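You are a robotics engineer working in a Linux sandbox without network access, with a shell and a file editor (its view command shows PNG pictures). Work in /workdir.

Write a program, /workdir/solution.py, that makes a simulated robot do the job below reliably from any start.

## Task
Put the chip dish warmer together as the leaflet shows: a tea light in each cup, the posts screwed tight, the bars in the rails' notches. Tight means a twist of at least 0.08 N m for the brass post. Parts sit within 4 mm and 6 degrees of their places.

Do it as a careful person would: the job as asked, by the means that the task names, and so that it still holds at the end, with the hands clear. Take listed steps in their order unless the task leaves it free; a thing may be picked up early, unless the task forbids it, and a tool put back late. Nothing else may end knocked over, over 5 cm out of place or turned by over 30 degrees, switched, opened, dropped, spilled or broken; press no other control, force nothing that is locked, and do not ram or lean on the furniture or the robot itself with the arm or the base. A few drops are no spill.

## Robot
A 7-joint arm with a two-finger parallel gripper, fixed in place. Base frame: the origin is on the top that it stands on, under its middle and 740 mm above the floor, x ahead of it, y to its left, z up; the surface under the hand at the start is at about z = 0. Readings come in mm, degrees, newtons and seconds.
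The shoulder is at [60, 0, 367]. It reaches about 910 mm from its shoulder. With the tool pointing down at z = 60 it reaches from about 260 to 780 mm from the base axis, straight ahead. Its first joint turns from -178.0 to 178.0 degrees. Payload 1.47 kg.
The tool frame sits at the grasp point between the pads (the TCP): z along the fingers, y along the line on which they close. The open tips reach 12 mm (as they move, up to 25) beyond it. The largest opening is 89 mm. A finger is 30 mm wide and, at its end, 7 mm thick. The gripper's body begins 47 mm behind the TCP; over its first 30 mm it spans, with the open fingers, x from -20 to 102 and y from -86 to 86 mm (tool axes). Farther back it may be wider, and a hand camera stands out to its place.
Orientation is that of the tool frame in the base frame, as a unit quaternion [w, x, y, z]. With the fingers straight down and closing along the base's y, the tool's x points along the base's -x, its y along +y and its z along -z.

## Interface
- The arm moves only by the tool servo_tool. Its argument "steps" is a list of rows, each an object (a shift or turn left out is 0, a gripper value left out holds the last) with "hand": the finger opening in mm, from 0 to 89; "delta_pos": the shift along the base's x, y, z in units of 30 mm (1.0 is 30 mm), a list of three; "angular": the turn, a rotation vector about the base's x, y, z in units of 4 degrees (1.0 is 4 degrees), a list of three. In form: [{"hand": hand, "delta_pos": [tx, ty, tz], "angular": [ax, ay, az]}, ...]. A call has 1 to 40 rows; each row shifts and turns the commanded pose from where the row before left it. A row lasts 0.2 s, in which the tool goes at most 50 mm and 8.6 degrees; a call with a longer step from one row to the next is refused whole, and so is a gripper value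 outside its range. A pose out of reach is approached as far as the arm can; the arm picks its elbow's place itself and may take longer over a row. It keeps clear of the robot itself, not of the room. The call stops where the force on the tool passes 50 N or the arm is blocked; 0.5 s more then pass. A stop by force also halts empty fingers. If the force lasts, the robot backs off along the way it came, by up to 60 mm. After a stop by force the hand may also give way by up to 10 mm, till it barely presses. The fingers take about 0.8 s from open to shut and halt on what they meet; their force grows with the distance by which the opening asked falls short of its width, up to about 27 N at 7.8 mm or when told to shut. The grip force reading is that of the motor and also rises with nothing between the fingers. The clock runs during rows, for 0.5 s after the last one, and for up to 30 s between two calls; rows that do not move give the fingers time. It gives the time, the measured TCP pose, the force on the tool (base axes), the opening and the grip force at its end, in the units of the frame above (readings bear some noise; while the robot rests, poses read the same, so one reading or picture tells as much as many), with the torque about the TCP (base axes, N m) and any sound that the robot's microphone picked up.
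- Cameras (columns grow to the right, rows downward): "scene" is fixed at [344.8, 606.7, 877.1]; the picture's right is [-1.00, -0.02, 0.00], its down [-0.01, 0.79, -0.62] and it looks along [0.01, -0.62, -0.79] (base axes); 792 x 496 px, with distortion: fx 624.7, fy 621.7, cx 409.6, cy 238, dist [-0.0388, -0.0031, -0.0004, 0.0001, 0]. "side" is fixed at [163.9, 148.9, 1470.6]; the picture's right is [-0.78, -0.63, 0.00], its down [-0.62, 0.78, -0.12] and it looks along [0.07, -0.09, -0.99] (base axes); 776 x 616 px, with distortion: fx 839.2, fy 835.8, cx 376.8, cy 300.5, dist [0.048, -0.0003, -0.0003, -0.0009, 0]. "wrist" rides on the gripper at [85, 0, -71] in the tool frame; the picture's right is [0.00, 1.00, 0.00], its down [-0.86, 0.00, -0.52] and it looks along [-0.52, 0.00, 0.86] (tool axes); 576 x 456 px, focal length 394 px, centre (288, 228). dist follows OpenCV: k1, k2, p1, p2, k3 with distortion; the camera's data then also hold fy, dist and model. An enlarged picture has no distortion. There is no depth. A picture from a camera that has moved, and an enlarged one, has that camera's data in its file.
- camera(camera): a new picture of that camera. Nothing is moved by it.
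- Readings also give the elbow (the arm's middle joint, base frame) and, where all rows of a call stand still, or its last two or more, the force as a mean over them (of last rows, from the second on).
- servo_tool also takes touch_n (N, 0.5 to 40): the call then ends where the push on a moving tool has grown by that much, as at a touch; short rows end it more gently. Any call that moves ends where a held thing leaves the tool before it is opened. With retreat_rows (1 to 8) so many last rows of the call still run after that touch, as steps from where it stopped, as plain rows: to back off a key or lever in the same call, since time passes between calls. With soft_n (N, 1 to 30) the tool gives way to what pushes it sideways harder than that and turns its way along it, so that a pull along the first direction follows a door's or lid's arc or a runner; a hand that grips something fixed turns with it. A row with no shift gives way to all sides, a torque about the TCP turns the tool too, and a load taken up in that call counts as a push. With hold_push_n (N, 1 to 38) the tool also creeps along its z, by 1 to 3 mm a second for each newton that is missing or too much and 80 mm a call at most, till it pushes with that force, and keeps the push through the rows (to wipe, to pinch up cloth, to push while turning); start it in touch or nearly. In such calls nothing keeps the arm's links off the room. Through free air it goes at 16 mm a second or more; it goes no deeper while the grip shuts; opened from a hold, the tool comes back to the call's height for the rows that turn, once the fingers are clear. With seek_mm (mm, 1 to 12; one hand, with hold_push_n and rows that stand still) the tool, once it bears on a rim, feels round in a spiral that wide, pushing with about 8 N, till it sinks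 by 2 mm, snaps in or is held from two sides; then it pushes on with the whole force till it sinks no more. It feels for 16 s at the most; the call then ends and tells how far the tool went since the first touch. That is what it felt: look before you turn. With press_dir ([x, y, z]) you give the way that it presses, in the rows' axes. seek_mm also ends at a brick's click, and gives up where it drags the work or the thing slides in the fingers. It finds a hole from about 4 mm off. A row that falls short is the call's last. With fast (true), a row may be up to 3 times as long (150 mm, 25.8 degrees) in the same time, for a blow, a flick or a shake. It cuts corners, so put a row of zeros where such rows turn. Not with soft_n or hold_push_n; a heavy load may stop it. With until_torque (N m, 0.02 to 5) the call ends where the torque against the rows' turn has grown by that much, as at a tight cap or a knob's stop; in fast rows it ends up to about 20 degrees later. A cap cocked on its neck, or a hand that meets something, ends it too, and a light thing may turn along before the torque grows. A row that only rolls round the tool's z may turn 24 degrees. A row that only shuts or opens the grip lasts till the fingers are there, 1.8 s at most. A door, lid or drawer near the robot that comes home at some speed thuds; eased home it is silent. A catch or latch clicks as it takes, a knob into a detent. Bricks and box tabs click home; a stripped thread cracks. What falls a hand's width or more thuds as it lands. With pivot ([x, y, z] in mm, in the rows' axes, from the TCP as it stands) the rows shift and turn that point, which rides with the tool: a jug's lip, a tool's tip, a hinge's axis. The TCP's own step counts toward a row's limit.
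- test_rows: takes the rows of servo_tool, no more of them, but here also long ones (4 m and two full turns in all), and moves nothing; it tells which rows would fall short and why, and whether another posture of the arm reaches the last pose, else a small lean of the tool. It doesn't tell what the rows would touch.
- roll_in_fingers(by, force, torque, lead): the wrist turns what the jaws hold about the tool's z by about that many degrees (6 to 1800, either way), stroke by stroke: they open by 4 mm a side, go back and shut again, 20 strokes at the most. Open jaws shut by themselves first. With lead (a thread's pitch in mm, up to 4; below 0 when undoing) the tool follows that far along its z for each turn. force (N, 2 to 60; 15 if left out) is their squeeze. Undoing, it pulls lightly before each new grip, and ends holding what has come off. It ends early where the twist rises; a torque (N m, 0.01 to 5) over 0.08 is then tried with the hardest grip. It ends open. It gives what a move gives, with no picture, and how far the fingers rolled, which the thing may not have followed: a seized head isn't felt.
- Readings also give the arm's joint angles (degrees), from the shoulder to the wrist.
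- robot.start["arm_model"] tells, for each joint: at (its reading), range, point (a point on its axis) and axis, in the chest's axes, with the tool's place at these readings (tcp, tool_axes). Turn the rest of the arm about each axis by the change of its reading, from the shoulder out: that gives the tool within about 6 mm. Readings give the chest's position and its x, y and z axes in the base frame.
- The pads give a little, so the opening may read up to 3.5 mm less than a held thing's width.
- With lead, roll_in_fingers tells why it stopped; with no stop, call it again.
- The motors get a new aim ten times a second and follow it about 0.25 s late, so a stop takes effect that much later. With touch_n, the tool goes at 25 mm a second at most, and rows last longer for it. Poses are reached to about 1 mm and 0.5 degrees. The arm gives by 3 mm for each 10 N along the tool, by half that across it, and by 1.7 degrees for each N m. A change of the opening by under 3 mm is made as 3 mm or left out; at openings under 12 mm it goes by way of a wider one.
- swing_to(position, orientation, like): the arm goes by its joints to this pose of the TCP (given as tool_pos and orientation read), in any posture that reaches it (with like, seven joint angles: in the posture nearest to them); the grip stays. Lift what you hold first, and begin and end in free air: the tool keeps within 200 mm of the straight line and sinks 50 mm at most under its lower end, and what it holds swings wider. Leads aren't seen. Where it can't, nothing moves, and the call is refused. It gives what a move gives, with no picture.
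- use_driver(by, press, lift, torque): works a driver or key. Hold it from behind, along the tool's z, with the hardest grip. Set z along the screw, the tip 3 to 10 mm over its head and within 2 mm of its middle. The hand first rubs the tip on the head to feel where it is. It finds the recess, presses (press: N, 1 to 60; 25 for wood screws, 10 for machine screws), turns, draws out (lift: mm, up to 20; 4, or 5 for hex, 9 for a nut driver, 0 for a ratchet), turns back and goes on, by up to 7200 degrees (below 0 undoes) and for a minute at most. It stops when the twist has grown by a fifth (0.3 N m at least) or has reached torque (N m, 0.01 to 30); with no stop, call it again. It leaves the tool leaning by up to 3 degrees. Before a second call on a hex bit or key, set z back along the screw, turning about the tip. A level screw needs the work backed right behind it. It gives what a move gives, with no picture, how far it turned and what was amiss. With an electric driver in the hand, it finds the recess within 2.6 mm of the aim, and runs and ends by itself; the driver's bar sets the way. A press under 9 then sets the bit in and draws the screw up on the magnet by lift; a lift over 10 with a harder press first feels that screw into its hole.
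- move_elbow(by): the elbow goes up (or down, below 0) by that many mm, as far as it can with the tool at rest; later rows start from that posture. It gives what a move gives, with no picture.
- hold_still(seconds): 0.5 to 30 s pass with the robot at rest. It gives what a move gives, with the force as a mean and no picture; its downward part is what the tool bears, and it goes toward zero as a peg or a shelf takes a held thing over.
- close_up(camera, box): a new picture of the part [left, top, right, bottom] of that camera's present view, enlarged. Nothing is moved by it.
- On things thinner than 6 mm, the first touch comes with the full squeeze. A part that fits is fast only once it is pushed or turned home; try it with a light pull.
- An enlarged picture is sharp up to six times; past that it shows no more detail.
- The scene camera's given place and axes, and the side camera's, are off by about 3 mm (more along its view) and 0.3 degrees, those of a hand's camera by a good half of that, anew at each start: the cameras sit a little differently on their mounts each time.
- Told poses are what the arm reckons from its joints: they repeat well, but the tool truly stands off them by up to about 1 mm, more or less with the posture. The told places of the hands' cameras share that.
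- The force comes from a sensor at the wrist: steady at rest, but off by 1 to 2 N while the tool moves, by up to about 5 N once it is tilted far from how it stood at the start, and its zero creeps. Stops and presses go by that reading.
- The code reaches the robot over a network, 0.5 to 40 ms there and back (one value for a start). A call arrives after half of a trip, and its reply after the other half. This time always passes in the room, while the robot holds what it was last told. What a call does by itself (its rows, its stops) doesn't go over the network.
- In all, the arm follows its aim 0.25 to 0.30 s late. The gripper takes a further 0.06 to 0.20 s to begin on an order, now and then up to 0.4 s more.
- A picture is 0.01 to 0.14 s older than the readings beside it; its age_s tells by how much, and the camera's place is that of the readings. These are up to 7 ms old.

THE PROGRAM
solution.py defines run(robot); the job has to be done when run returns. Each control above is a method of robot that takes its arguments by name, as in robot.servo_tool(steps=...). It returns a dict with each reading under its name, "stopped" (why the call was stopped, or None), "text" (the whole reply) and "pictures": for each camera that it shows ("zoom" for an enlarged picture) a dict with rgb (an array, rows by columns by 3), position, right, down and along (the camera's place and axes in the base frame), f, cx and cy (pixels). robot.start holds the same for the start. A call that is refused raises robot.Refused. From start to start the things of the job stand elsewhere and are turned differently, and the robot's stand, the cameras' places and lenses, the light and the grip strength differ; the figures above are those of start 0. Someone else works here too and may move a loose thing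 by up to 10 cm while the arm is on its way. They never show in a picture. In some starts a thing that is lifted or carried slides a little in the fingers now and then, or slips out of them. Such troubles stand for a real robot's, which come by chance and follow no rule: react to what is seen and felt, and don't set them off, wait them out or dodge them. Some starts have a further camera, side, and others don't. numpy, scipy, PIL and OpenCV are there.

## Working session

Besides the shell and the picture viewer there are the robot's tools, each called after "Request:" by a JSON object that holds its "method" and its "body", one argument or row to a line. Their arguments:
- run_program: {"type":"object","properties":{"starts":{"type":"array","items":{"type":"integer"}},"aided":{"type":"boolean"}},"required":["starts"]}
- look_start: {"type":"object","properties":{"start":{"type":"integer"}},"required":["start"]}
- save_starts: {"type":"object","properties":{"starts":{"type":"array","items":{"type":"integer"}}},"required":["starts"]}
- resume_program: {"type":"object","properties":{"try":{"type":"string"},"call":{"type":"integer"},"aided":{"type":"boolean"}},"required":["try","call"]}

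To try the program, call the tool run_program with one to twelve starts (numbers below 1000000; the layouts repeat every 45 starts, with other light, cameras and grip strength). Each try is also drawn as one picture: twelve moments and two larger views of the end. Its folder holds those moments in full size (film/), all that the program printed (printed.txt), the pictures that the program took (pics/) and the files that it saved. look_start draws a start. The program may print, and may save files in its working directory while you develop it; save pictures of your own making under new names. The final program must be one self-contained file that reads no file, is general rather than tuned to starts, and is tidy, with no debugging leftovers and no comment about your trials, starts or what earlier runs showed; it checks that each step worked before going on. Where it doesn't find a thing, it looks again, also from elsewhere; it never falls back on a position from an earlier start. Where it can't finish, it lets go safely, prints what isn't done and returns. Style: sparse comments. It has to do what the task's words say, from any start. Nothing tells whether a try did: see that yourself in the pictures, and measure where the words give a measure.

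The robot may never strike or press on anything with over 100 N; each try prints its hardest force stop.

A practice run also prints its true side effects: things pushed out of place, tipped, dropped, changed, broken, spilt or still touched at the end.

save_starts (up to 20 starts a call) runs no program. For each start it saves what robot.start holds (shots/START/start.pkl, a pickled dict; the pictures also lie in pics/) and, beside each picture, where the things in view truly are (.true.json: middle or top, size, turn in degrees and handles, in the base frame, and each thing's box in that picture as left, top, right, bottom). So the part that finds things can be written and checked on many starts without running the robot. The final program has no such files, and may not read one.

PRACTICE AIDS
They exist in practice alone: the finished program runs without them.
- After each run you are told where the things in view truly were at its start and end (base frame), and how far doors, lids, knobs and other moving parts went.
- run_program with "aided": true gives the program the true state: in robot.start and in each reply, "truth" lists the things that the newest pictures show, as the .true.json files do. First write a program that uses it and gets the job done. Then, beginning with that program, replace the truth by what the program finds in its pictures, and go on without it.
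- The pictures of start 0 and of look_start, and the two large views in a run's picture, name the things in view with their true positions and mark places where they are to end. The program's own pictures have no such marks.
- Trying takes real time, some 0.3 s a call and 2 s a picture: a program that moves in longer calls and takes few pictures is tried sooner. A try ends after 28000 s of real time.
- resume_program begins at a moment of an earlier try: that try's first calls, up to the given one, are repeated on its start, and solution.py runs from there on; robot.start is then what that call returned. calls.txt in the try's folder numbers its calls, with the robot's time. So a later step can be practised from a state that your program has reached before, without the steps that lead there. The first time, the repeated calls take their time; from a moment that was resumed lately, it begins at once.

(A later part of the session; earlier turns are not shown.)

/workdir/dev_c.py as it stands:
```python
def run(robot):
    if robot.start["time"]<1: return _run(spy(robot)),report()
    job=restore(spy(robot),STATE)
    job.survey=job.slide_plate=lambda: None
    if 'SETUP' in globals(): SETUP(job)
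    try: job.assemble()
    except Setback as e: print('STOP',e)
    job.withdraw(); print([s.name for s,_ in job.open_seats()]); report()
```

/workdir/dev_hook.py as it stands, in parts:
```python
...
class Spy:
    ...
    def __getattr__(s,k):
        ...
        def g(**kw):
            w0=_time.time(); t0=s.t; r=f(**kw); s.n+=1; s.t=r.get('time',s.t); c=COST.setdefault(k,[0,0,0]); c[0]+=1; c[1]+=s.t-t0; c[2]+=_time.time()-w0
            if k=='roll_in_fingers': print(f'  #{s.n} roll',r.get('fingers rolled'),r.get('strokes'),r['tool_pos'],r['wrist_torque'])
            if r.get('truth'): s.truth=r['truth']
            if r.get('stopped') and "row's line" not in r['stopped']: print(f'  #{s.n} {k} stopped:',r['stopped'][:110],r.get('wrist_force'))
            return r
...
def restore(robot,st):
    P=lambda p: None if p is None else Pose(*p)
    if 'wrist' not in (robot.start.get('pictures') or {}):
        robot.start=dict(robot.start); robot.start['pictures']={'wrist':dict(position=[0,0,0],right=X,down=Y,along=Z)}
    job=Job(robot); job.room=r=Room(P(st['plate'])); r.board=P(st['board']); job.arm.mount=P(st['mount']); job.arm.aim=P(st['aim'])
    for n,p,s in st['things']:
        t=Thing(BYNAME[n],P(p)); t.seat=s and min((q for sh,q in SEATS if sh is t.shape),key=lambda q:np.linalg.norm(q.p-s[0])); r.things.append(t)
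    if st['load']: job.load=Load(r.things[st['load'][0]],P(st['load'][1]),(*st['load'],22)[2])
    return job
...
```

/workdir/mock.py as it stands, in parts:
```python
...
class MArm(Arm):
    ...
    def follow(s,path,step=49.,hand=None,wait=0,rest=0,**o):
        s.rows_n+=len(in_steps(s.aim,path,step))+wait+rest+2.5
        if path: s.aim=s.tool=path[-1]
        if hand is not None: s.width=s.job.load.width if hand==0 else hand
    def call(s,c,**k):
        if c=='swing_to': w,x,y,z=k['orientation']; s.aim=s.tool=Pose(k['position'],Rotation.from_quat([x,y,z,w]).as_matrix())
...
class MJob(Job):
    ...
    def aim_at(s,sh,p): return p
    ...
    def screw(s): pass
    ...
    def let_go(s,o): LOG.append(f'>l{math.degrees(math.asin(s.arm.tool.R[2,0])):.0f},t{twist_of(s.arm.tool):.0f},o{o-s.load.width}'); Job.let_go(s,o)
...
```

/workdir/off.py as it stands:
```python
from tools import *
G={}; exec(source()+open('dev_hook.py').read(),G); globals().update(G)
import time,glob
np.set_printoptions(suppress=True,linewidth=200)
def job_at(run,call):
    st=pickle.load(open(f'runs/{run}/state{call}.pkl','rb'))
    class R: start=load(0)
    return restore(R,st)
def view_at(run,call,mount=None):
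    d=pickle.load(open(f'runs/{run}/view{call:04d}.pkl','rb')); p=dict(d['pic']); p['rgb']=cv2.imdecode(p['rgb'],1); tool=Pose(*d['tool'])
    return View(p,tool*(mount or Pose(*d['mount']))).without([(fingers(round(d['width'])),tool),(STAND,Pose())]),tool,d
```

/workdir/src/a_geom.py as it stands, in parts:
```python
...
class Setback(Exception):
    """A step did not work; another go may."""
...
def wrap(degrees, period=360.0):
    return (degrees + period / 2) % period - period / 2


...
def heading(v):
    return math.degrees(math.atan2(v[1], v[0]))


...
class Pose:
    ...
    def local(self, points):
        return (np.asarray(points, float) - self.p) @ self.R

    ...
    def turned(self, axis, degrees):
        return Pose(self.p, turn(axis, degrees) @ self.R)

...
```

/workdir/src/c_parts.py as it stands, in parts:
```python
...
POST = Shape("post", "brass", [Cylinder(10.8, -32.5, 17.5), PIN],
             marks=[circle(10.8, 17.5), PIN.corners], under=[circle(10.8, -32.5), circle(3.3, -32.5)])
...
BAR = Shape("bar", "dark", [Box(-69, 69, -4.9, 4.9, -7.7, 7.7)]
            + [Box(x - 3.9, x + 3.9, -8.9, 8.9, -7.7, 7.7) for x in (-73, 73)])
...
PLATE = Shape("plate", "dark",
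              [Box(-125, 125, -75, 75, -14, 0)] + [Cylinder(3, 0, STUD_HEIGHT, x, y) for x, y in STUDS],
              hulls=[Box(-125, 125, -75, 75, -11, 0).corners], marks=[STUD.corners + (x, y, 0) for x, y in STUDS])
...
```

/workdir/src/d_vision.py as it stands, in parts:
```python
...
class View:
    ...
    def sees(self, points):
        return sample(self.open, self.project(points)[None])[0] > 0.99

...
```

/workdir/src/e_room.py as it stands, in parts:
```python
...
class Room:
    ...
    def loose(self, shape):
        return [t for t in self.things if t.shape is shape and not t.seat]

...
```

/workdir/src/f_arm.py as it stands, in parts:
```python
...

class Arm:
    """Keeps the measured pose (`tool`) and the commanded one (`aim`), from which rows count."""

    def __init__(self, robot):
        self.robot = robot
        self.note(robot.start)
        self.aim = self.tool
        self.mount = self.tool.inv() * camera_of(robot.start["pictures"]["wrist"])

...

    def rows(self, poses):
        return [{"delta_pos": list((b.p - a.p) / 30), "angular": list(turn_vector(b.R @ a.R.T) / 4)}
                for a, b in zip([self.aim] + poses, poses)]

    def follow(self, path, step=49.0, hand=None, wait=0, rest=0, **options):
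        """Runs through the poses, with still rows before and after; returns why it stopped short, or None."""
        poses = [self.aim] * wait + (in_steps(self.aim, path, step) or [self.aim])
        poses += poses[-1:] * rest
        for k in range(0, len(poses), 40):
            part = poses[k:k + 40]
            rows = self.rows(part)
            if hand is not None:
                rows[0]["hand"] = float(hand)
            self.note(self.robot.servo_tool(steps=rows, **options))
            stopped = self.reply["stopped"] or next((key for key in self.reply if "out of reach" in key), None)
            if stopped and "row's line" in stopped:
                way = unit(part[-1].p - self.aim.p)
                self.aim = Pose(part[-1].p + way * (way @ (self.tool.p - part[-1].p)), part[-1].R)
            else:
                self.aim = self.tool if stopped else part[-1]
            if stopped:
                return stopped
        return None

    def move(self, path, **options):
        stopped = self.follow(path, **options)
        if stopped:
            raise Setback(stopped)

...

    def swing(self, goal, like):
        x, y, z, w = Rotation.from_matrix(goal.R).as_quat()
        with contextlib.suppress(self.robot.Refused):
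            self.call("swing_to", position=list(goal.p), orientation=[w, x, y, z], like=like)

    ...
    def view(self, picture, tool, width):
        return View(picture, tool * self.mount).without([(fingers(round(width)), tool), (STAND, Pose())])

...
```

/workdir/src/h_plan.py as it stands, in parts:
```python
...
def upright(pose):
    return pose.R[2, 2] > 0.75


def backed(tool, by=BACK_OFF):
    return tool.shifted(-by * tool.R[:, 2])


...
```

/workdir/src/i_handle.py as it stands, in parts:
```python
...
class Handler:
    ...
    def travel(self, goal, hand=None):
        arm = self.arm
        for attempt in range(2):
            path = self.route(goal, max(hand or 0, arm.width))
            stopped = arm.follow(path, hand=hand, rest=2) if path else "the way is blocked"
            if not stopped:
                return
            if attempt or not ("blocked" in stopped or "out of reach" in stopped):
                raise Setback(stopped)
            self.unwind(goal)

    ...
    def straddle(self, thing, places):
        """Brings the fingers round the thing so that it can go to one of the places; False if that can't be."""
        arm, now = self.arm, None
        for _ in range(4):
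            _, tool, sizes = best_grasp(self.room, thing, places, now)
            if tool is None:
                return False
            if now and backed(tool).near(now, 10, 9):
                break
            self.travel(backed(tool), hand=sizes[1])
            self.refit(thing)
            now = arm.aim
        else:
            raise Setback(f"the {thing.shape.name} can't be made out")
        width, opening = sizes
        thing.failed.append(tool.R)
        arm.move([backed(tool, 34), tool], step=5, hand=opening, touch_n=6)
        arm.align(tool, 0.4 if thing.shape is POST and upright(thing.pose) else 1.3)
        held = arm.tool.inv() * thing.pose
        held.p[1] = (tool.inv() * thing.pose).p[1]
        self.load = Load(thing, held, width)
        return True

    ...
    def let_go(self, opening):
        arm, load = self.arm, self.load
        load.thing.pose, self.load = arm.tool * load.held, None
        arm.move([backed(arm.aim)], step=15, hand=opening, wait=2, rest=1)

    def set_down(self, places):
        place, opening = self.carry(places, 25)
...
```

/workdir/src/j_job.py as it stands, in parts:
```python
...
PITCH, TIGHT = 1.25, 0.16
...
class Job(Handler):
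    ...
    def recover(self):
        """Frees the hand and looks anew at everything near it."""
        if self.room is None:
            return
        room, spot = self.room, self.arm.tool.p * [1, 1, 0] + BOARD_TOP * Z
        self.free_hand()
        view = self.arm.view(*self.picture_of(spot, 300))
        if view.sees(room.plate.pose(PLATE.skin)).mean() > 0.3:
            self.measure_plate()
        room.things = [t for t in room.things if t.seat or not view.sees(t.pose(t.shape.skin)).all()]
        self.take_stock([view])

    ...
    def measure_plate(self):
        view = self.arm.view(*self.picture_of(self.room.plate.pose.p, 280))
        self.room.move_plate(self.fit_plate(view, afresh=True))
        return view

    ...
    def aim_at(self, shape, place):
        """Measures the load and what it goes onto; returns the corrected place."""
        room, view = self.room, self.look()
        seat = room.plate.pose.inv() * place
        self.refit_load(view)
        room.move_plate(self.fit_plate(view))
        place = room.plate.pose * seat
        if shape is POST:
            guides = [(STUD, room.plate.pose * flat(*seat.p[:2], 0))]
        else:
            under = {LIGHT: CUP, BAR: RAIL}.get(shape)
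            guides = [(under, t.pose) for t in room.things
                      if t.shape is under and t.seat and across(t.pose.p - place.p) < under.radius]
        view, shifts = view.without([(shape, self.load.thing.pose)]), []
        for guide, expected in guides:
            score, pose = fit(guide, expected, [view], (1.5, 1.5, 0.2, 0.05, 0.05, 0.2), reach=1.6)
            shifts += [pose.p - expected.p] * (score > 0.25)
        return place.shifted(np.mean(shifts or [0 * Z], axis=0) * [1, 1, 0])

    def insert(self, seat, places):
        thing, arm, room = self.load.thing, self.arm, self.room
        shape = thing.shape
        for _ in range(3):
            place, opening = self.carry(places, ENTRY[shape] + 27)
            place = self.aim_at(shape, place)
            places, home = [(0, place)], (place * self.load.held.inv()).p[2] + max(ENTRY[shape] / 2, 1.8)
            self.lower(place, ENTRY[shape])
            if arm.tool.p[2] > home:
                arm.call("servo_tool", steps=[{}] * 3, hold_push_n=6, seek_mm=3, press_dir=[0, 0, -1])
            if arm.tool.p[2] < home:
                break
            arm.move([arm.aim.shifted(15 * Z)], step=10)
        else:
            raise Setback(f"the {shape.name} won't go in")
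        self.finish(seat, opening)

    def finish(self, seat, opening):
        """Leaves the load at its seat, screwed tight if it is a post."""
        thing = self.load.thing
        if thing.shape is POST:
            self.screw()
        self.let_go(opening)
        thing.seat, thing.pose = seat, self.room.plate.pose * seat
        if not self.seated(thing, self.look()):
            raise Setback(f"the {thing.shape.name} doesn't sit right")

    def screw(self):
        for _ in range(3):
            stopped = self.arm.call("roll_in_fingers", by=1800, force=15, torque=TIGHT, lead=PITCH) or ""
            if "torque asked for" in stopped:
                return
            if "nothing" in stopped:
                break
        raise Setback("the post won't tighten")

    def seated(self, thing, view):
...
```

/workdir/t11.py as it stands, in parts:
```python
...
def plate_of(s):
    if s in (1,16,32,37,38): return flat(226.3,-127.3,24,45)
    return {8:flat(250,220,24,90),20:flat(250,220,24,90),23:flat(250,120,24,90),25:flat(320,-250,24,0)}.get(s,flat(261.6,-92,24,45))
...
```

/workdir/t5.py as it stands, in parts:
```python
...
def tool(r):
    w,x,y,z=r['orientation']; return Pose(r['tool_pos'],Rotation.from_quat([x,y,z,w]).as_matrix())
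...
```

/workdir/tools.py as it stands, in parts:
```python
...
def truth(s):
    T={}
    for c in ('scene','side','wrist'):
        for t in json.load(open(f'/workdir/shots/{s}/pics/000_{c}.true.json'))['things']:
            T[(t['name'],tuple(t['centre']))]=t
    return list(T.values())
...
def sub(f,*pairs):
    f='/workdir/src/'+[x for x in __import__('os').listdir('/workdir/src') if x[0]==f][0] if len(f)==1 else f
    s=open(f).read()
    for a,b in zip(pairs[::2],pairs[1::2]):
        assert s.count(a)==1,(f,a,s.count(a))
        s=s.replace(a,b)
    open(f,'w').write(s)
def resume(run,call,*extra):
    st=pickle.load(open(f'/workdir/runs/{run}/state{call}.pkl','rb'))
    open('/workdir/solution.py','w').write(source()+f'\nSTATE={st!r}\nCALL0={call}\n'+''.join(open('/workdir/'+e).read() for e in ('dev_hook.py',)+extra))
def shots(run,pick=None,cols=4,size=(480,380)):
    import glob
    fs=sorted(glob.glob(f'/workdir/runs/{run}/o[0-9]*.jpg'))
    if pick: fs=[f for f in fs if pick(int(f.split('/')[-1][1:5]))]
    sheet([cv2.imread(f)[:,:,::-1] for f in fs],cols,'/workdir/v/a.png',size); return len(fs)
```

Request:
{"method": "run_program", "body": {
  "starts": [0]
}}

```text
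start 0: the program ran to its end; ended at 65 s after 36 calls; force stops 0; side effects: none; picture: runs/026_start0/film.png
truly, at the start (base frame, mm): candle cup middle [620.0, 124.0, 15.0], turned -32.0 degrees; tea light middle [545.0, 203.0, 16.0], turned 112.0 degrees; candle cup middle [513.0, 55.0, 17.0], turned -83.0 degrees; tea light middle [436.0, 100.0, 20.0], turned 110.0 degrees; candle cup middle [442.0, -94.0, 17.0], turned -171.0 degrees; tea light middle [611.0, 24.0, 20.0], turned -27.0 degrees; notched rail middle [168.0, -380.0, 18.0], turned -135.0 degrees; notched rail middle [122.0, -334.0, 18.0], turned -135.0 degrees; grid bar middle [99.0, -191.0, 18.0], turned -135.0 degrees; grid bar middle [59.0, -231.0, 18.0], turned -135.0 degrees; grid bar middle [20.0, -270.0, 18.0], turned -135.0 degrees; grid bar middle [-20.0, -310.0, 18.0], turned -135.0 degrees; brass post middle [442.0, 193.0, 21.0], turned -131.0 degrees; brass post middle [308.0, 181.0, 11.0], turned 149.0 degrees; brass post middle [350.0, 230.0, 11.0], turned 156.0 degrees; brass post middle [346.0, 114.0, 21.0], turned 80.0 degrees
truly, at the end (base frame, mm): candle cup middle [620.0, 124.0, 15.0], turned -32.0 degrees; tea light middle [545.0, 203.0, 16.0], turned 112.0 degrees; candle cup middle [513.0, 55.0, 17.0], turned -83.0 degrees; tea light middle [436.0, 100.0, 20.0], turned 110.0 degrees; candle cup middle [442.0, -94.0, 17.0], turned -171.0 degrees; tea light middle [611.0, 24.0, 20.0], turned -27.0 degrees; notched rail middle [168.0, -380.0, 18.0], turned -135.0 degrees; notched rail middle [132.0, -363.0, 18.0], turned -136.0 degrees; grid bar middle [99.0, -191.0, 18.0], turned -135.0 degrees; grid bar middle [59.0, -231.0, 18.0],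 turned -135.0 degrees; grid bar middle [20.0, -270.0, 18.0], turned -135.0 degrees; grid bar middle [-20.0, -310.0, 18.0], turned -135.0 degrees; brass post middle [441.0, 190.0, 21.0], turned -113.0 degrees; brass post middle [308.0, 181.0, 11.0], turned 149.0 degrees; brass post middle [350.0, 230.0, 11.0], turned 156.0 degrees; brass post middle [347.0, 116.0, 21.0], turned 70.0 degrees
      t=42.9 [390.  -37.9  73.7] tw 0 tilt 0.3 [ 80  56 -74 149  84  53 -55] [154 237 520] 
roll -96       t=44.2 [389.9 -37.9  74.2] tw 96 tilt 0.2 [  78   50  -72  149   80   48 -151] [159 219 543] 
roll 192       t=46.4 [390.1 -37.8  73.8] tw -96 tilt 0.2 [ 81  60 -75 149  85  57  41] [150 249 503] 
roll -96       t=47.7 [390.  -37.8  73.9] tw 0 tilt 0.1 [ 80  56 -74 149  83  53 -55] [154 238 520] 
elbow          t=49.3 [390.2 -38.1  74.2] tw -0 tilt 0.1 [ 38  17 -36 154  39  16 -28] [178  53 635] 
goto           t=53.0 [ 215.4 -194.9   73.7] tw 0 tilt 0.1 [ 40  26 -71 165  77  26 -54] [203  56 622] 
roll -96       t=54.4 [ 215.  -194.6   73.8] tw 96 tilt 0.2 [  28   14  -62  167   63   14 -141] [167   4 645] 
roll 192       t=56.5 [ 215.1 -194.8   73.7] tw -96 tilt 0.5 [ 46  36 -75 164  84  34  40] [223  94 597] 
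roll -96       t=57.9 [ 215.2 -194.9   73.8] tw 0 tilt 0.2 [ 41  27 -72 165  78  26 -54] [204  58 621] 
goto           t=59.9 [ 197.7 -179.7   73.7] tw 0 tilt 0.1 [ 43  21 -73 169  77  20 -53] [180  43 636] 
roll -96       t=61.2 [ 198.2 -179.4   73.6] tw 96 tilt 0.3 [  27    8  -62  172   58    8 -136] [139 -12 654] 
roll 192       t=63.4 [ 197.9 -179.6   73.7] tw -96 tilt 0.3 [ 49  30 -76 168  84  29  40] [203  85 614] 
roll -96       t=64.8 [ 198.2 -179.7   73.8] tw 0 tilt 0.5 [ 43  21 -74 169  77  21 -53] [180  43 636] 
time: 64.8
tool_pos: [198.2, -179.7, 73.8]
orientation: [-0.004, 0.898, -0.439, 0.0]
wrist_force: [-0.1, 0.1, -0.1]
wrist_torque: [-0.01, -0.01, 0.01]
gripper_width: 29.6
grip_force: 0.1
joint angles: [43.0, 20.7, -73.6, 168.9, 76.7, 20.9, -53.2]
elbow: [179.9, 43.0, 635.9]
joints allow a turn about the tool's z of: [230.0, -160.0]
chest position: [0.1, -0.0, 367.0]
chest axes: [[1.0, 0.0, 0.0], [0.0, 1.0, 0.0], [0.0, 0.0, 1.0]]
{'at': [83.47, -43.63, -62.46, 126.07, -38.42, 80.31, -143.16], 'range': [[-175.0, 175.0], [-116.0, 118.0], [-175.0, 175.0], [-3.0, 181.0], [-175.0, 175.0], [-95.0, 178.0], [-175.0, 175.0]], 'point': [[60.0, 0.0, 0.0], [60.0, 0.0, 0.0], [37.0, -200.9, 212.1], [85.3, -188.7, 228.9], [392.5, -18.7, 231.1], [392.5, -18.7, 231.1], [453.4, 26.8, 134.1]], 'axis': [[0.0, 0.0, 1.0], [-0.9935, 0.1137, 0.0], [-0.0784, -0.6855, 0.7238], [-0.3865, 0.6902, 0.6118], [0.789, 0.591, -0.1683], [-0.5996, 0.8003, -0.001], [0.0006, -0.0008, -1.0]], 'slides': [False, False, False, False, False, False, False], 'tcp': [453.5, 26.7, -15.7], 'tool_axes': [[-1.0, 0.0, -0.0006], [0.0, 1.0, -0.0008], [0.0006, -0.0008, -1.0]]}
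```

```bash
cd /workdir; head -28 runs/026_start0/printed.txt | cut -c1-200
```

```text
goto           t=5.0 [400.4 149.8 129.3] tw -0 tilt 0.2 [ 81  10 -54 149  19  27 -14] [115  75 650] 
goto           t=9.4 [ 198.8 -180.3   73.3] tw -0 tilt 0.2 [ 46  27 -75 168  81  26 -54] [197  69 622] 
roll -48       t=10.3 [ 198.8 -180.4   73.4] tw 48 tilt 0.2 [  43   22  -73  169   78   21 -101] [184  48 633] 
roll -48       t=11.3 [ 199.  -179.8   73.4] tw 96 tilt 0.1 [  38   16  -69  170   72   15 -146] [166  21 644] 
roll 48        t=12.2 [ 198.4 -180.3   73.2] tw 48 tilt 0.3 [  43   22  -73  169   78   21 -101] [185  49 633] 
roll 48        t=13.3 [ 198.4 -180.4   73.1] tw -0 tilt 0.0 [ 46  27 -75 168  82  26 -55] [197  71 622] 
roll 48        t=14.2 [ 198.5 -180.1   73.1] tw -48 tilt 0.0 [ 48  31 -76 168  84  30  -8] [205  87 612] 
roll 48        t=15.3 [ 198.3 -180.    72.9] tw -96 tilt 0.0 [ 50  34 -77 168  85  33  40] [211  98 604] 
roll -192      t=17.5 [ 198.5 -180.4   73.3] tw 96 tilt 0.2 [  39   16  -70  169   72   16 -146] [169  24 643] 
roll 192       t=19.7 [ 198.4 -180.2   73.4] tw -96 tilt 0.1 [ 50  34 -77 168  85  33  40] [211 100 603] 
roll -96       t=21.1 [ 198.5 -180.2   73.5] tw 0 tilt 0.1 [ 47  28 -76 168  82  27 -55] [198  73 620] 
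elbow 60       t=22.4 [ 197.8 -180.1   73.1] tw -0 tilt 0.1 [ 20   6 -56 172  53   7 -37] [133 -20 655] 
roll -96       t=23.8 [ 198.  -179.9   73.3] tw 96 tilt 0.1 [  -4    2  -41  176   24    3 -112] [109 -37 658] 
roll 192       t=26.0 [ 198.6 -180.5   73.3] tw -96 tilt 0.1 [ 37  15 -69 170  72  15  47] [165  18 645] 
roll -96       t=27.4 [ 198.7 -180.1   72.9] tw 0 tilt 0.1 [ 16   6 -53 173  49   6 -33] [130 -24 656] 
elbow -60      t=28.8 [ 199.2 -179.8   72.8] tw -0 tilt 0.1 [ 51  38 -77 168  87  36 -56] [218 114 592] 
roll -96       t=30.2 [ 198.1 -180.    73.2] tw 96 tilt 0.1 [  49   32  -76  168   84   32 -152] [208  93 608] 
roll 192       t=32.3 [ 197.8 -180.    72.9] tw -96 tilt 0.2 [ 52  40 -78 168  88  39  39] [223 124 583] 
roll -96       t=33.7 [ 198.2 -180.    73.1] tw 0 tilt 0.1 [ 51  38 -77 168  86  37 -57] [218 112 593] 
elbow -60      t=34.7 [ 198.2 -180.2   73.2] tw -0 tilt 0.0 [ 55  52 -79 168  92  50 -57] [238 164 541] 
roll -96       t=36.1 [ 198.5 -179.8   73.1] tw 96 tilt 0.0 [  56   53  -79  168   92   52 -153] [238 169 535] 
roll 192       t=38.3 [ 198.3 -180.    72.9] tw -96 tilt 0.0 [ 55  50 -78 168  91  49  39] [236 160 546] 
roll -96       t=39.7 [ 198.5 -179.9   73.4] tw -0 tilt 0.1 [ 55  52 -79 168  91  50 -57] [237 164 541] 
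goto           t=42.9 [390.  -37.9  73.7] tw 0 tilt 0.3 [ 80  56 -74 149  84  53 -55] [154 237 520] 
roll -96       t=44.2 [389.9 -37.9  74.2] tw 96 tilt 0.2 [  78   50  -72  149   80   48 -151] [159 219 543] 
roll 192       t=46.4 [390.1 -37.8  73.8] tw -96 tilt 0.2 [ 81  60 -75 149  85  57  41] [150 249 503] 
roll -96       t=47.7 [390.  -37.8  73.9] tw 0 tilt 0.1 [ 80  56 -74 149  83  53 -55] [154 238 520] 
elbow          t=49.3 [390.2 -38.1  74.2] tw -0 tilt 0.1 [ 38  17 -36 154  39  16 -28] [178  53 635] 
```

```bash
cd /workdir
python3 - <<'E'
from tools import *
sub('f','''    def rows(self, poses):''','''    def cramped(self):
        """Whether the shoulder or the wrist is so near a limit that small moves may fall short."""
        low, high = np.transpose(self.limits)
        joints = np.array(self.reply["joint angles"])
        return np.delete(np.minimum(joints - low, high - joints), [3, 6]).min() < 10

    def rows(self, poses):''',
'''        self.robot = robot
''','''        self.robot, self.limits = robot, robot.start["arm_model"]["range"]
''',
'''    def swing(self, goal, like):''','''    def drop_elbow(self):
        """With the elbow upright, four joints line up with the tool and it wanders as it rolls."""
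        excess, aim = self.reply["elbow"][2] - ROLLING_ELBOW, self.aim
        if excess > 15:
            with contextlib.suppress(self.robot.Refused):
                self.call("move_elbow", by=-excess)
            self.move([aim])

    def swing(self, goal, like):''',
'''class Arm:''','''ROLLING_ELBOW = 515.0


class Arm:''')
sub('i','''            if not stopped:
                return
            if attempt or not ("blocked" in stopped or "out of reach" in stopped):
                raise Setback(stopped)
''','''            if not stopped and (attempt or not arm.cramped()):
                return
            if stopped and (attempt or not ("blocked" in stopped or "out of reach" in stopped)):
                raise Setback(stopped)
''',
'''            self.travel(backed(tool), hand=sizes[1])
''','''            self.travel(backed(tool), hand=sizes[1])
            if thing.shape is POST and upright(thing.pose):
                arm.drop_elbow()
''',
'''        arm.move([backed(arm.aim)], step=15, hand=opening, wait=2, rest=1)

    def set_down''','''        arm.follow([backed(arm.aim)], step=15, hand=opening, wait=2, rest=1)

    def set_down''')
sub('j','''        if view.sees(room.plate.pose(PLATE.skin)).mean() > 0.3:
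            self.measure_plate()
''','''        self.measure_plate()
''',
'''            place = self.aim_at(shape, place)
''','''            if shape is POST:
                arm.drop_elbow()
            place = self.aim_at(shape, place)
''',
'''        if thing.shape is POST:
            self.screw()
        self.let_go(opening)
''','''        tight = thing.shape is not POST or self.screw()
        self.let_go(opening)
        if not tight:
            raise Setback("the post won't tighten")
''',
'''            if "torque asked for" in stopped:
                return
            if "nothing" in stopped:
                break
        raise Setback("the post won't tighten")
''','''            if stopped:
                return "torque asked for" in stopped
        return False
''')
sub('/workdir/dev_hook.py',"r['tool_pos'],r['wrist_torque'])","r['tool_pos'],r['wrist_torque'],np.round(r['joint angles']))",
"    if 'wrist' not in (robot","    if 'arm_model' not in robot.start: robot.start=dict(robot.start,arm_model={'range':[[-175,175],[-116,118],[-175,175],[-3,181],[-175,175],[-95,178],[-175,175]]})\n    if 'wrist' not in (robot")
resume('025_start5',182,'dev_c.py')
E
grep -h "roll_in_fingers stopped" runs/*/printed.txt | sed 's/.*stopped: //; s/\[.*//' | sort | uniq -c
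```

```text
      4 the arm has no room for the strokes 
      2 the grip shut on nothing 
     11 the twist at the wrist rose to the torque asked for 
      2 the wrist has no room to roll 
```

Request:
{"method": "resume_program", "body": {
  "try": "025_start5",
  "call": 182,
  "aided": true
}}

```text
start 5: the program ran to its end; ended at 835 s after 117 calls; force stops 0; side effects: none; picture: runs/027_start5/film.png
truly, at the start (base frame, mm): candle cup middle [614.0, 24.0, 17.0], turned 83.0 degrees; tea light middle [564.0, 112.0, 20.0], turned -35.0 degrees; candle cup middle [502.0, 40.0, 17.0], turned 139.0 degrees; tea light middle [517.0, 210.0, 20.0], turned -139.0 degrees; candle cup middle [489.0, -47.0, 17.0], turned 74.0 degrees; tea light middle [403.0, 40.0, 20.0], turned -155.0 degrees; notched rail middle [136.0, -400.0, 18.0], turned 51.0 degrees; notched rail middle [122.0, -334.0, 18.0], turned -135.0 degrees; grid bar middle [99.0, -191.0, 18.0], turned -135.0 degrees; grid bar middle [59.0, -231.0, 18.0], turned -135.0 degrees; grid bar middle [20.0, -270.0, 18.0], turned -135.0 degrees; grid bar middle [-66.0, -363.0, 9.0], turned -137.0 degrees; brass post middle [457.0, 173.0, 21.0], turned 172.0 degrees; brass post middle [334.0, 180.0, 18.0], turned 95.0 degrees; brass post middle [287.0, 159.0, 11.0], turned -94.0 degrees; brass post middle [339.0, 85.0, 43.0], turned -135.0 degrees
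truly, at the end (base frame, mm): candle cup middle [261.0, -159.0, 31.0], turned 39.0 degrees; tea light middle [261.0, -159.0, 38.0], turned -92.0 degrees; candle cup middle [289.0, -107.0, 31.0], turned 49.0 degrees; tea light middle [288.0, -107.0, 38.0], turned -153.0 degrees; candle cup middle [319.0, -53.0, 31.0], turned 107.0 degrees; tea light middle [318.0, -54.0, 38.0], turned -137.0 degrees; notched rail middle [339.0, -132.0, 82.0], turned 62.0 degrees; notched rail middle [240.0, -79.0, 82.0], turned 62.0 degrees; grid bar middle [254.0, -172.0, 90.0], turned -119.0 degrees; grid bar middle [302.0, -83.0, 90.0], turned -118.0 degrees; grid bar middle [277.0, -127.0, 90.0], turned -118.0 degrees; grid bar middle [324.0, -38.0, 90.0], turned -118.0 degrees; brass post middle [291.0, 15.0, 57.0], turned 15.0 degrees; brass post middle [288.0, -228.0, 57.0], turned -126.0 degrees; brass post middle [189.0, -176.0, 57.0], turned 169.0 degrees; brass post middle [390.0, -38.0, 57.0], turned -156.0 degrees
e [1.2 0.6 0.1] 0.1 s0.47 f0.97
  #252 above 0.9 F [ 0.  -0.4 -0.7] J [ 39. -68. -91. 166. -86.  69.  51.]
  #254 seated bar True 0.24 [-0.2 -0.4  0.4] [ 0.2 -0.9  0.6] e[-0.3  0.4 -0.6] tilt 0/0
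-- #254 t=756 insert
  #256 refit bar e[ 0.6 -0.1 -0.1] tilt 0/0 s0.56 f0.94
  #259 picked bar at [  60. -230.   18.] lean -10 twist 45 w 9.9 Fz -2.0
  #261 load bar shift [-0.2 -0.2  0. ] [-0.  -0.1 -0.1] e[-0.4  0.1 -0.7] tilt 0/0 w 9.9 s0.37 f0.98
  #261 plate [-0.4 -0.2  0. ] -0.06 s0.67 f0.94
  #266 above 1.3 F [ 0.2 -0.2 -1.9] J [ 58. -51. -91. 159. -66.  59.  54.]
  #268 seated bar True 0.26 [-0.5 -1.   0.3] [ 0.1 -0.7  0.4] e[-0.9  0.1 -0.5] tilt 0/0
-- #268 t=775 insert
  #270 refit bar e[-0.1  0.7 -0.3] tilt 0/0 s0.55 f0.94
  #273 picked bar at [  99. -190.   18.] lean -10 twist 33 w 9.9 Fz -2.2
  #275 load bar shift [ 0.8 -0.1  0.1] [-0.  -0.1 -0. ] e[ 0.3  0.6 -0.2] tilt 0/1 w 9.9 s0.35 f0.99
  #275 plate [0.1 0.2 0. ] -0.08 s0.64 f0.98
  #278 above 0.7 F [-0.5 -0.1 -2.1] J [ 40. -61. -91. 157. -72.  70.  39.]
  #280 seated bar True 0.27 [-0.2 -0.3  0.1] [ 0.1 -0.3  0.1] e[-0.1  0.1 -0.6] tilt 0/0
-- #280 t=792 insert
  #282 refit bar e[ 0.9 -0.  -0.2] tilt 90/90 s0.62 f0.97
  #286 picked bar at [ -65. -363.    9.] lean 0 twist -117 w 16.0 Fz -1.9
  #288 load bar shift [3.2 0.2 0.6] [-0.1  0.2  1. ] e[ 2.2 -2.6 -0.1] tilt 20/159 w 16.0 s0.35 f0.96
  #288 plate [-0.1  0.1  0.1] 0.09 s0.53 f0.94
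  #293 above 6.7 F [-0.4  0.4 -2.7] J [ 146.  -69. -119.  121.  -65.  122.  107.]
  #294 servo_tool stopped: stopped in row 3: it sank and bears again, or is held from two sides; the commanded pose is now the measured o [-1.0, 0.0, -0.6]
  #296 seated bar True 0.33 [ 0.2 -0.4  0.4] [ 0.6 -0.6 -0.1] e[-0.6 -1.7 -0.5] tilt 0/180
-- #296 t=830 insert
  #298 plate [-0.2 -0.2 -0.2] -0.09 s0.41 f0.96
  #298 seated rail True 0.39 [ 1.  -0.3 -0.6] [ 0.2 -0.  -0.2] e[-1.3 -0.5  0.1] tilt 0/0
  #298 seated rail True 0.28 [ 0.9 -1.5  2.2] [0.9 0.8 0.8] e[-1.1 -0.7 -0.8] tilt 0/0
  #298 seated bar True 0.34 [-0.3 -1.7  0.1] [ 0.3 -1.   0.1] e[-2.  -1.1 -0.6] tilt 0/0
  #298 seated bar True 0.45 [ 0.7 -1.8  0.7] [-0.8 -0.5 -0.2] e[-0.4 -2.  -0.6] tilt 0/180
  #298 seated bar True 0.31 [ 0.1 -1.  -0.7] [ 0.1 -0.5  0.4] e[-0.6 -1.2 -0.7] tilt 0/0
  #298 seated bar True 0.40 [ 0.4 -0.1 -0.3] [ 1.4 -1.  -0.5] e[-1.1 -0.3 -0.7] tilt 0/0
[]
{'servo_tool': [86.0, 198.0, 318.0], 'move_elbow': [2.0, 3.0, 4.0], 'camera': [26.0, 0.0, 26.0], 'roll_in_fingers': [3.0, 94.0, 177.0]} cpu 13
```

```bash
cd /workdir; head -40 runs/027_start5/printed.txt | cut -c1-220; python3 -c "
from tools import *
print(shots('027_start5',lambda n:n>=280,cols=3,size=(576,456)))"
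```

```text
  #186 refit post e[-0.5 -0.4 -0.5] tilt 0/0 s0.51 f0.94
  #189 picked post at [406. 188.  43.] lean 0 twist 2 w 21.1 Fz -1.4
  #191 load post shift [-0.1  0.  -0. ] [ 0.  -0.1 -0. ] e[0.  0.2 0.8] tilt 1/1 w 21.1 s0.50 f0.93
  #191 plate [ 0.   0.6 -0. ] -0.09 s0.46 f0.99
  #196 above -0.4 F [-0.2  0.2 -0.8] J [  16.  -63. -101.  168.  -94.   62.   59.]
  #197 roll 990.0 7 [193.7, -182.8, 72.5] [-0.01, -0.07, 0.02] [  40.  -13. -115.  170.  -71.   13.  142.]
  #198 roll 97.0 3 [193.9, -177.7, 70.2] [-0.01, -0.01, 0.02] [  40.  -15. -115.  170.  -74.   13.    9.]
  #198 roll_in_fingers stopped: the twist at the wrist rose to the torque asked for [0.0, 0.0, -0.4]
  #198 screwed -2.1 
  #200 seated post False 0.21 [ 0.7 -0.1 -0.4] [ 1.  -0.8  0.1] e[ 5.4 -6.4 -0.5] tilt 0/0
Trying again: the post doesn't sit right.
  #205 plate [ 1.7  4.5 -0. ] -2.04 s0.45 f0.96
  stock [('rai', 137, -399, 18), ('rai', 122, -334, 18), ('bar', 60, -230, 18), ('bar', -66, -363, 9), ('bar', 20, -269, 18), ('bar', 99, -190, 18), ('pos', 187, -173, 53)]
-- #205 t=651 recover
  #209 refit post e[-0.1  1.2 -0.9] tilt 0/0 s0.46 f0.85
  #211 roll 2.0 2 [189.0, -175.0, 72.3] [0.03, -0.02, 0.02] [  16.  -54. -101.  170.  -93.   53.   71.]
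  #211 roll_in_fingers stopped: the twist at the wrist rose to the torque asked for [-0.1, -0.2, 0.1]
  #211 screwed -0.5 
  #213 seated post True 0.46 [ 0.5 -0.8  0.9] [ 0.4  0.  -0. ] e[-0.9  0.9 -1.4] tilt 0/0
  #215 refit rail e[-0.2  0.8  0.1] tilt 0/0 s0.50 f0.69
  #217 picked rail at [ 137. -399.   18.] lean -0 twist -50 w 22.1 Fz -2.0
  #219 load rail shift [ 0.4 -0.   0.1] [ 0.   0.1 -0.1] e[-0.5  0.6  0.6] tilt 0/1 w 22.1 s0.33 f0.34
  #219 plate [1.8 0.1 0. ] 0.04 s0.66 f0.98
  #223 above 13.8 F [-1.2 -1.9 -1.8] J [ 56. -51. -94. 156. -75.  53. 144.]
  #226 seated rail True 0.45 [-0.2 -1.1  0.6] [ 0.3 -0.  -0.4] e[-0.5  1.7  0. ] tilt 0/0
-- #226 t=710 insert
  #228 refit rail e[0.7 0.  0.1] tilt 0/0 s0.43 f0.51
  #231 picked rail at [ 123. -334.   18.] lean -30 twist -55 w 22.1 Fz -1.7
  #233 load rail shift [ 1.7 -0.   3.2] [ 0.  -0.1  0.1] e[ 0.2 -0.  -0.5] tilt 1/1 w 22.1 s0.38 f0.22
  #233 plate [-2.2 -0.4  0. ] 0.11 s0.74 f0.99
  #238 above 1.2 F [-0.3 -0.3 -1.2] J [ 77. -66. -89. 167. -83.  97.   1.]
  #240 seated rail True 0.50 [1.5 0.2 0.8] [ 1.2  0.7 -0.2] e[-1.  -0.6 -0.8] tilt 0/0
-- #240 t=735 insert
  #242 refit bar e[-0.2  0.8 -0.2] tilt 0/0 s0.53 f0.93
  #245 picked bar at [  20. -269.   18.] lean -0 twist 54 w 9.9 Fz -2.0
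  #247 load bar shift [ 0.1 -0.2  0. ] [-0.  -0.  -0.1] e[ 0.2  0.7 -0.4] tilt 1/1 w 9.9 s0.26 f1.00
  #247 plate [1.2 0.6 0.1] 0.1 s0.47 f0.97
  #252 above 0.9 F [ 0.  -0.4 -0.7] J [ 39. -68. -91. 166. -86.  69.  51.]
  #254 seated bar True 0.24 [-0.2 -0.4  0.4] [ 0.2 -0.9  0.6] e[-0.3  0.4 -0.6] tilt 0/0
-- #254 t=756 insert
11
```

View /workdir/v/a.png

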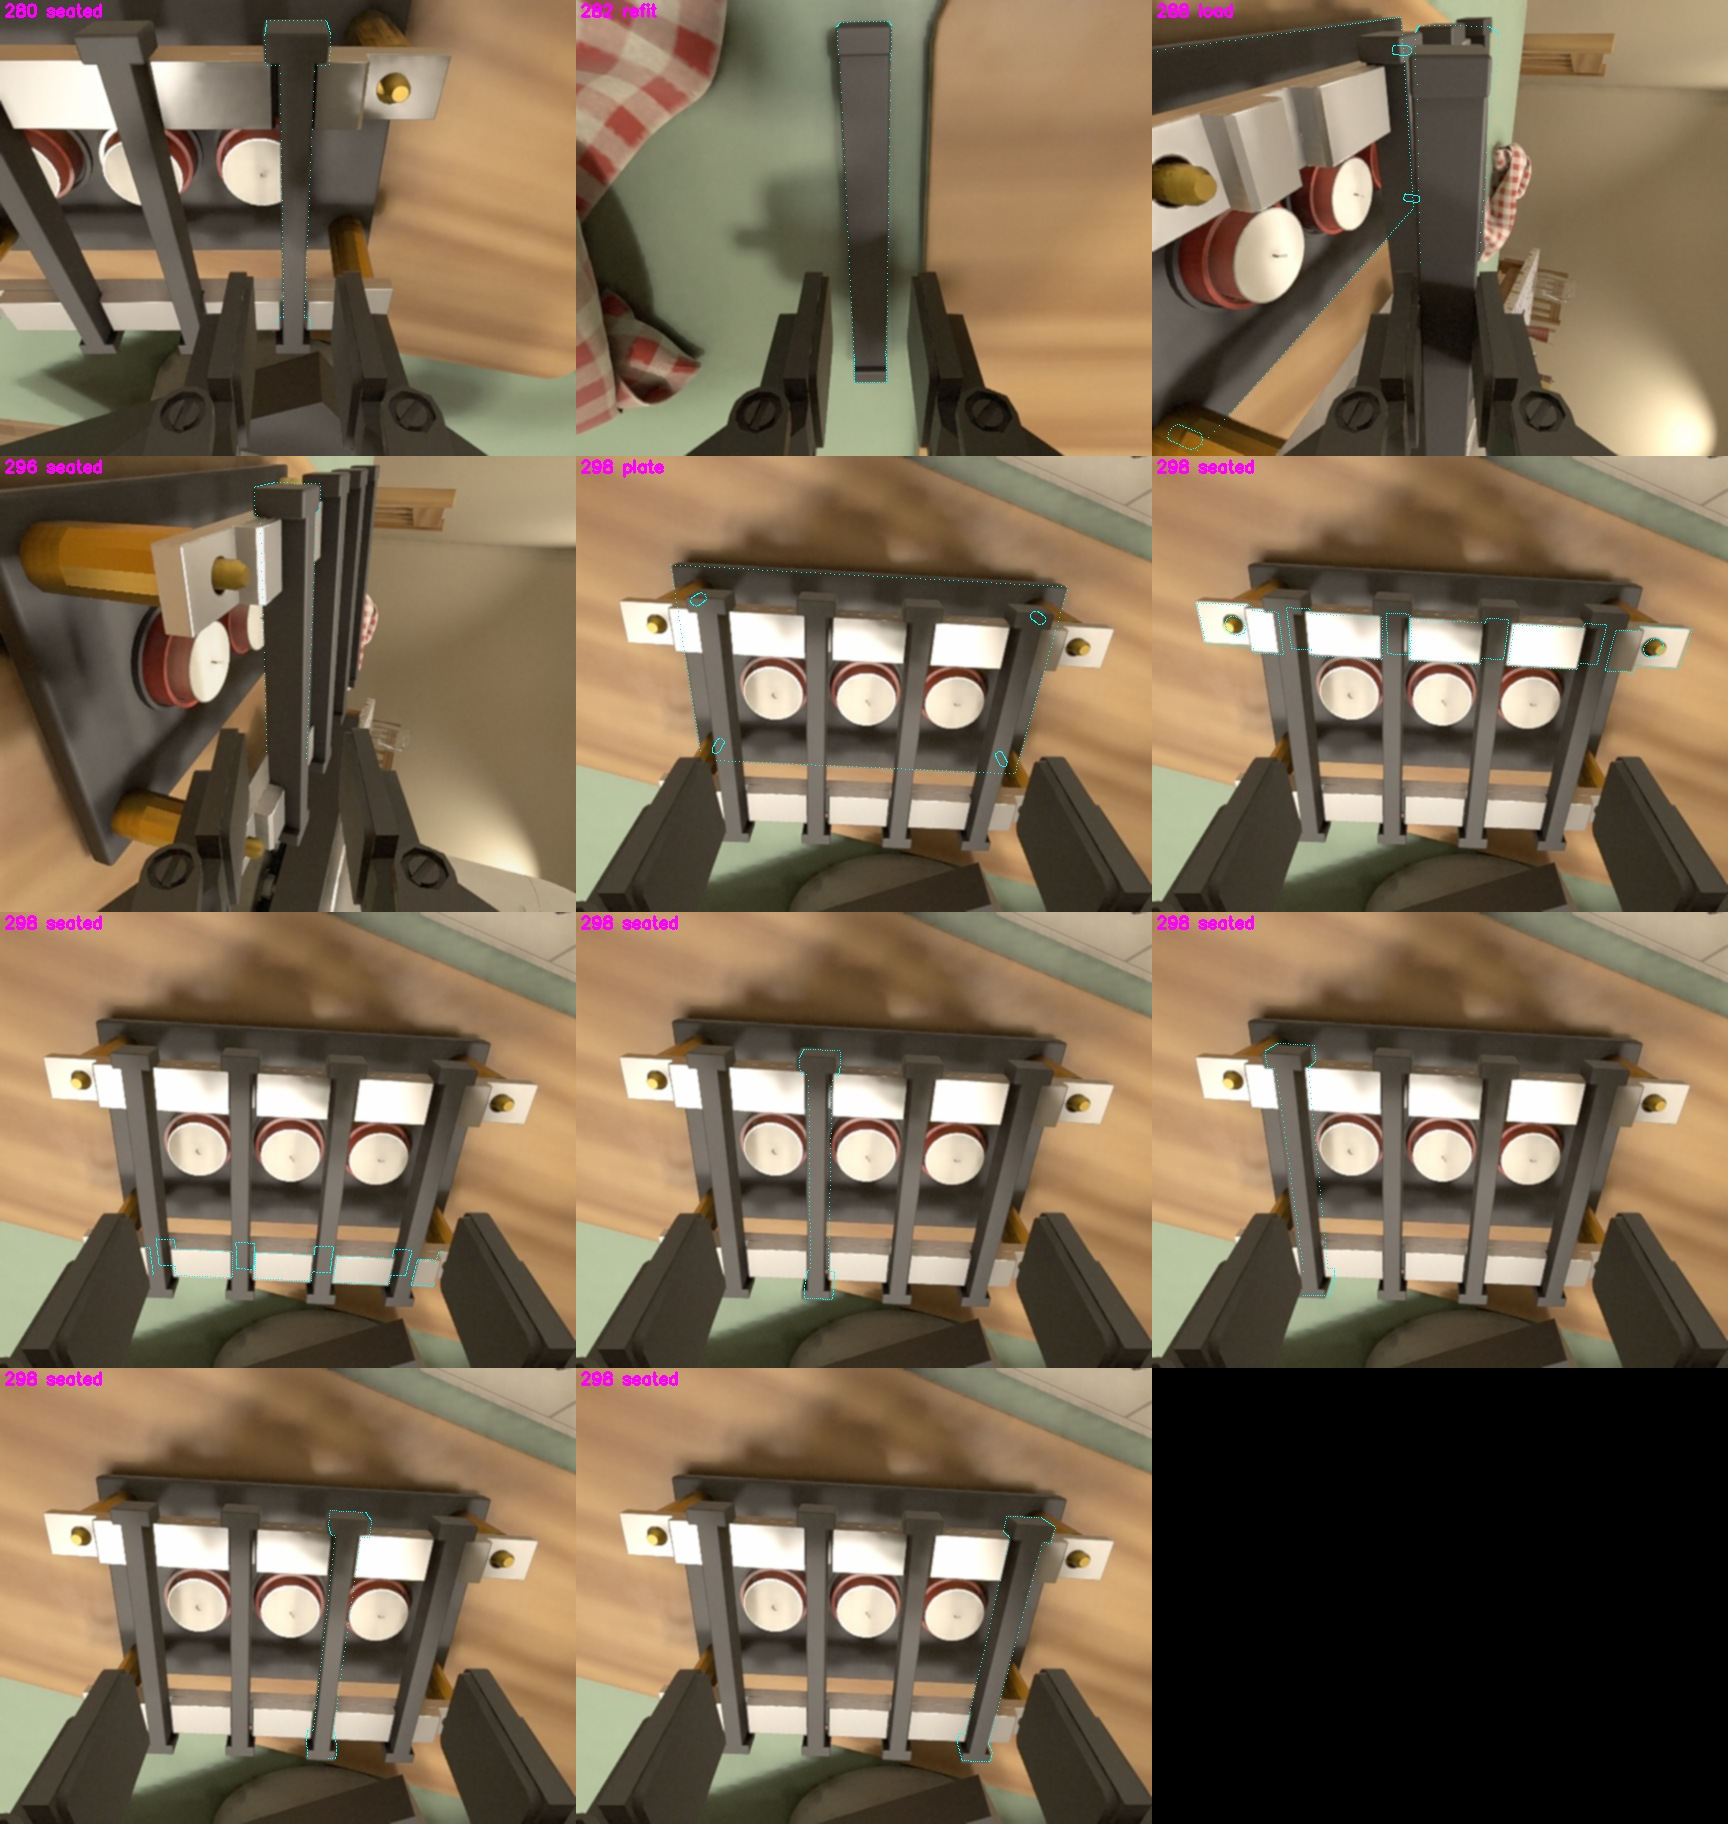

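```bash
cd /workdir
cat > t20.py <<'E'
from off import *
import t11
job=job_at('027_start5',280); t=job.room.loose(BAR)[0]
print(job.room.board.local(t.pose.p).round(), (job.room.board.R.T@t.pose.R).round(2))
for s in (5,8,10,12,19,20,21,27):
    b=t11.plate_of(s)
    for t in truth(s):
        if t['name']=='grid bar' and t['tilt']>5: print(s,b.local(t['centre']).round(),t['tilt'],round(wrap(t['yaw']-heading(b.R[:,0]))) if 'yaw' in t else t)
E
python3 t20.py
cat > dev_g.py <<'E'
def screw(self):
    arm=self.arm
    for by in (160,200,480,1800,1800):
        back=-70-arm.reply['joint angles'][6]
        arm.move([arm.aim.turned(arm.aim.R[:,2],back*k) for k in (0.5,1)],hand=30,wait=2)
        print('  back',round(back),arm.reply['time'],arm.tool.p,np.round(arm.reply['joint angles']))
        stopped=arm.call("roll_in_fingers", by=by, force=15, torque=TIGHT, lead=PITCH)
        print('  t',arm.reply['time'],arm.width)
        if stopped: break
    self.let_go(36); self.measure_plate()
    raise KeyError
Job.screw=screw
_r2=run
def run(robot):
    try: _r2(robot)
    except KeyError: pass
E
python3 -c "
from tools import *; resume('025_start5',182,'dev_c.py','dev_g.py')"
```

```text
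[-422.   39.   -1.] [[ 0.03  0.    1.  ]
 [ 1.    0.   -0.03]
 [-0.    1.   -0.  ]]
5 [-423.   40.  -15.] 90 178
8 [-420.   48.  -15.] 90 5
10 [-418.   64.  -15.] 90 163
12 [-421.   52.  -15.] 90 -5
19 [-423.  110.  -15.] 90 -102
20 [-412.   45.   -9.] 18 -10
21 [-405.   30.   -7.] 18 -163
27 [-410.   70.   -9.] 17 -167
```

Request:
{"method": "resume_program", "body": {
  "try": "025_start5",
  "call": 182,
  "aided": true
}}

```text
start 5: the program ran to its end; ended at 630 s after 23 calls; force stops 1, the hardest at 50 N; side effects: none; picture: runs/028_start5/film.png
truly, at the start (base frame, mm): candle cup middle [614.0, 24.0, 17.0], turned 83.0 degrees; tea light middle [564.0, 112.0, 20.0], turned -35.0 degrees; candle cup middle [502.0, 40.0, 17.0], turned 139.0 degrees; tea light middle [517.0, 210.0, 20.0], turned -139.0 degrees; candle cup middle [489.0, -47.0, 17.0], turned 74.0 degrees; tea light middle [403.0, 40.0, 20.0], turned -155.0 degrees; notched rail middle [136.0, -400.0, 18.0], turned 51.0 degrees; notched rail middle [122.0, -334.0, 18.0], turned -135.0 degrees; grid bar middle [99.0, -191.0, 18.0], turned -135.0 degrees; grid bar middle [59.0, -231.0, 18.0], turned -135.0 degrees; grid bar middle [20.0, -270.0, 18.0], turned -135.0 degrees; grid bar middle [-66.0, -363.0, 9.0], turned -137.0 degrees; brass post middle [457.0, 173.0, 21.0], turned 172.0 degrees; brass post middle [334.0, 180.0, 18.0], turned 95.0 degrees; brass post middle [287.0, 159.0, 11.0], turned -94.0 degrees; brass post middle [339.0, 85.0, 43.0], turned -135.0 degrees
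truly, at the end (base frame, mm): candle cup middle [252.0, -150.0, 31.0], turned 35.0 degrees; tea light middle [252.0, -150.0, 38.0], turned -96.0 degrees; candle cup middle [283.0, -101.0, 31.0], turned 46.0 degrees; tea light middle [282.0, -101.0, 38.0], turned -157.0 degrees; candle cup middle [316.0, -49.0, 31.0], turned 103.0 degrees; tea light middle [316.0, -49.0, 38.0], turned -141.0 degrees; notched rail middle [137.0, -399.0, 18.0], turned 51.0 degrees; notched rail middle [122.0, -334.0, 18.0], turned -135.0 degrees; grid bar middle [99.0, -191.0, 18.0], turned -135.0 degrees; grid bar middle [60.0, -230.0, 18.0], turned -135.0 degrees; grid bar middle [20.0, -270.0, 18.0], turned -135.0 degrees; grid bar middle [-66.0, -363.0, 9.0], turned -137.0 degrees; brass post middle [294.0, 21.0, 57.0], turned 11.0 degrees; brass post middle [274.0, -222.0, 57.0], turned -130.0 degrees; brass post middle [179.0, -162.0, 58.0], turned 150.0 degrees; brass post middle [388.0, -39.0, 57.0], turned -160.0 degrees
  #186 refit post e[-0.6 -0.4 -0.5] tilt 0/0 s0.51 f0.93
  #189 picked post at [406. 188.  43.] lean -0 twist 1 w 21.1 Fz -1.6
  #191 load post shift [ 0.1  0.  -0. ] [ 0. -0. -0.] e[-0.3 -0.1 -0.1] tilt 1/1 w 21.1 s0.51 f0.94
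  #191 plate [-0.4  0.7 -0. ] 0.02 s0.47 f0.99
  #196 above -0.3 F [ 0.5 -0.1 -3.3] J [  16.  -64. -100.  168.  -94.   63.   59.]
  back -129 566.3 [ 195.3 -182.8   77.2] [  16.  -60. -100.  168.  -93.   59.  -70.]
  #198 roll 160.0 2 [194.8, -182.9, 76.8] [0.04, -0.03, 0.02] [  24.  -32. -101.  168.  -81.   32.   88.]
  t 574.4 33.9
  back -158 579.4 [ 194.1 -183.3   76.3] [  21.  -41. -101.  168.  -86.   40.  -69.]
  #200 roll 200.0 2 [194.5, -182.8, 75.9] [-0.01, -0.04, 0.02] [  44.   -5. -111.  174.  -42.    7.  104.]
  t 588.0 33.9
  back -174 593.5 [ 194.7 -182.7   76.4] [  24.  -30. -102.  168.  -80.   30.  -45.]
  #202 roll 354.0 5 [179.6, -162.9, 69.8] [-0.11, 0.0, 0.03] [  35.  -11. -111.  173.  -69.   12.   37.]
  #202 roll_in_fingers stopped: the force on the tool passed its limit at 50 N (the readings are from after the stop); the commanded pose is n [-1.7, 2.0, 0.9]
  t 625.7 21.1
  #205 plate [ 5.6 13.3 -0.2] -5.98 s0.40 f0.90
```

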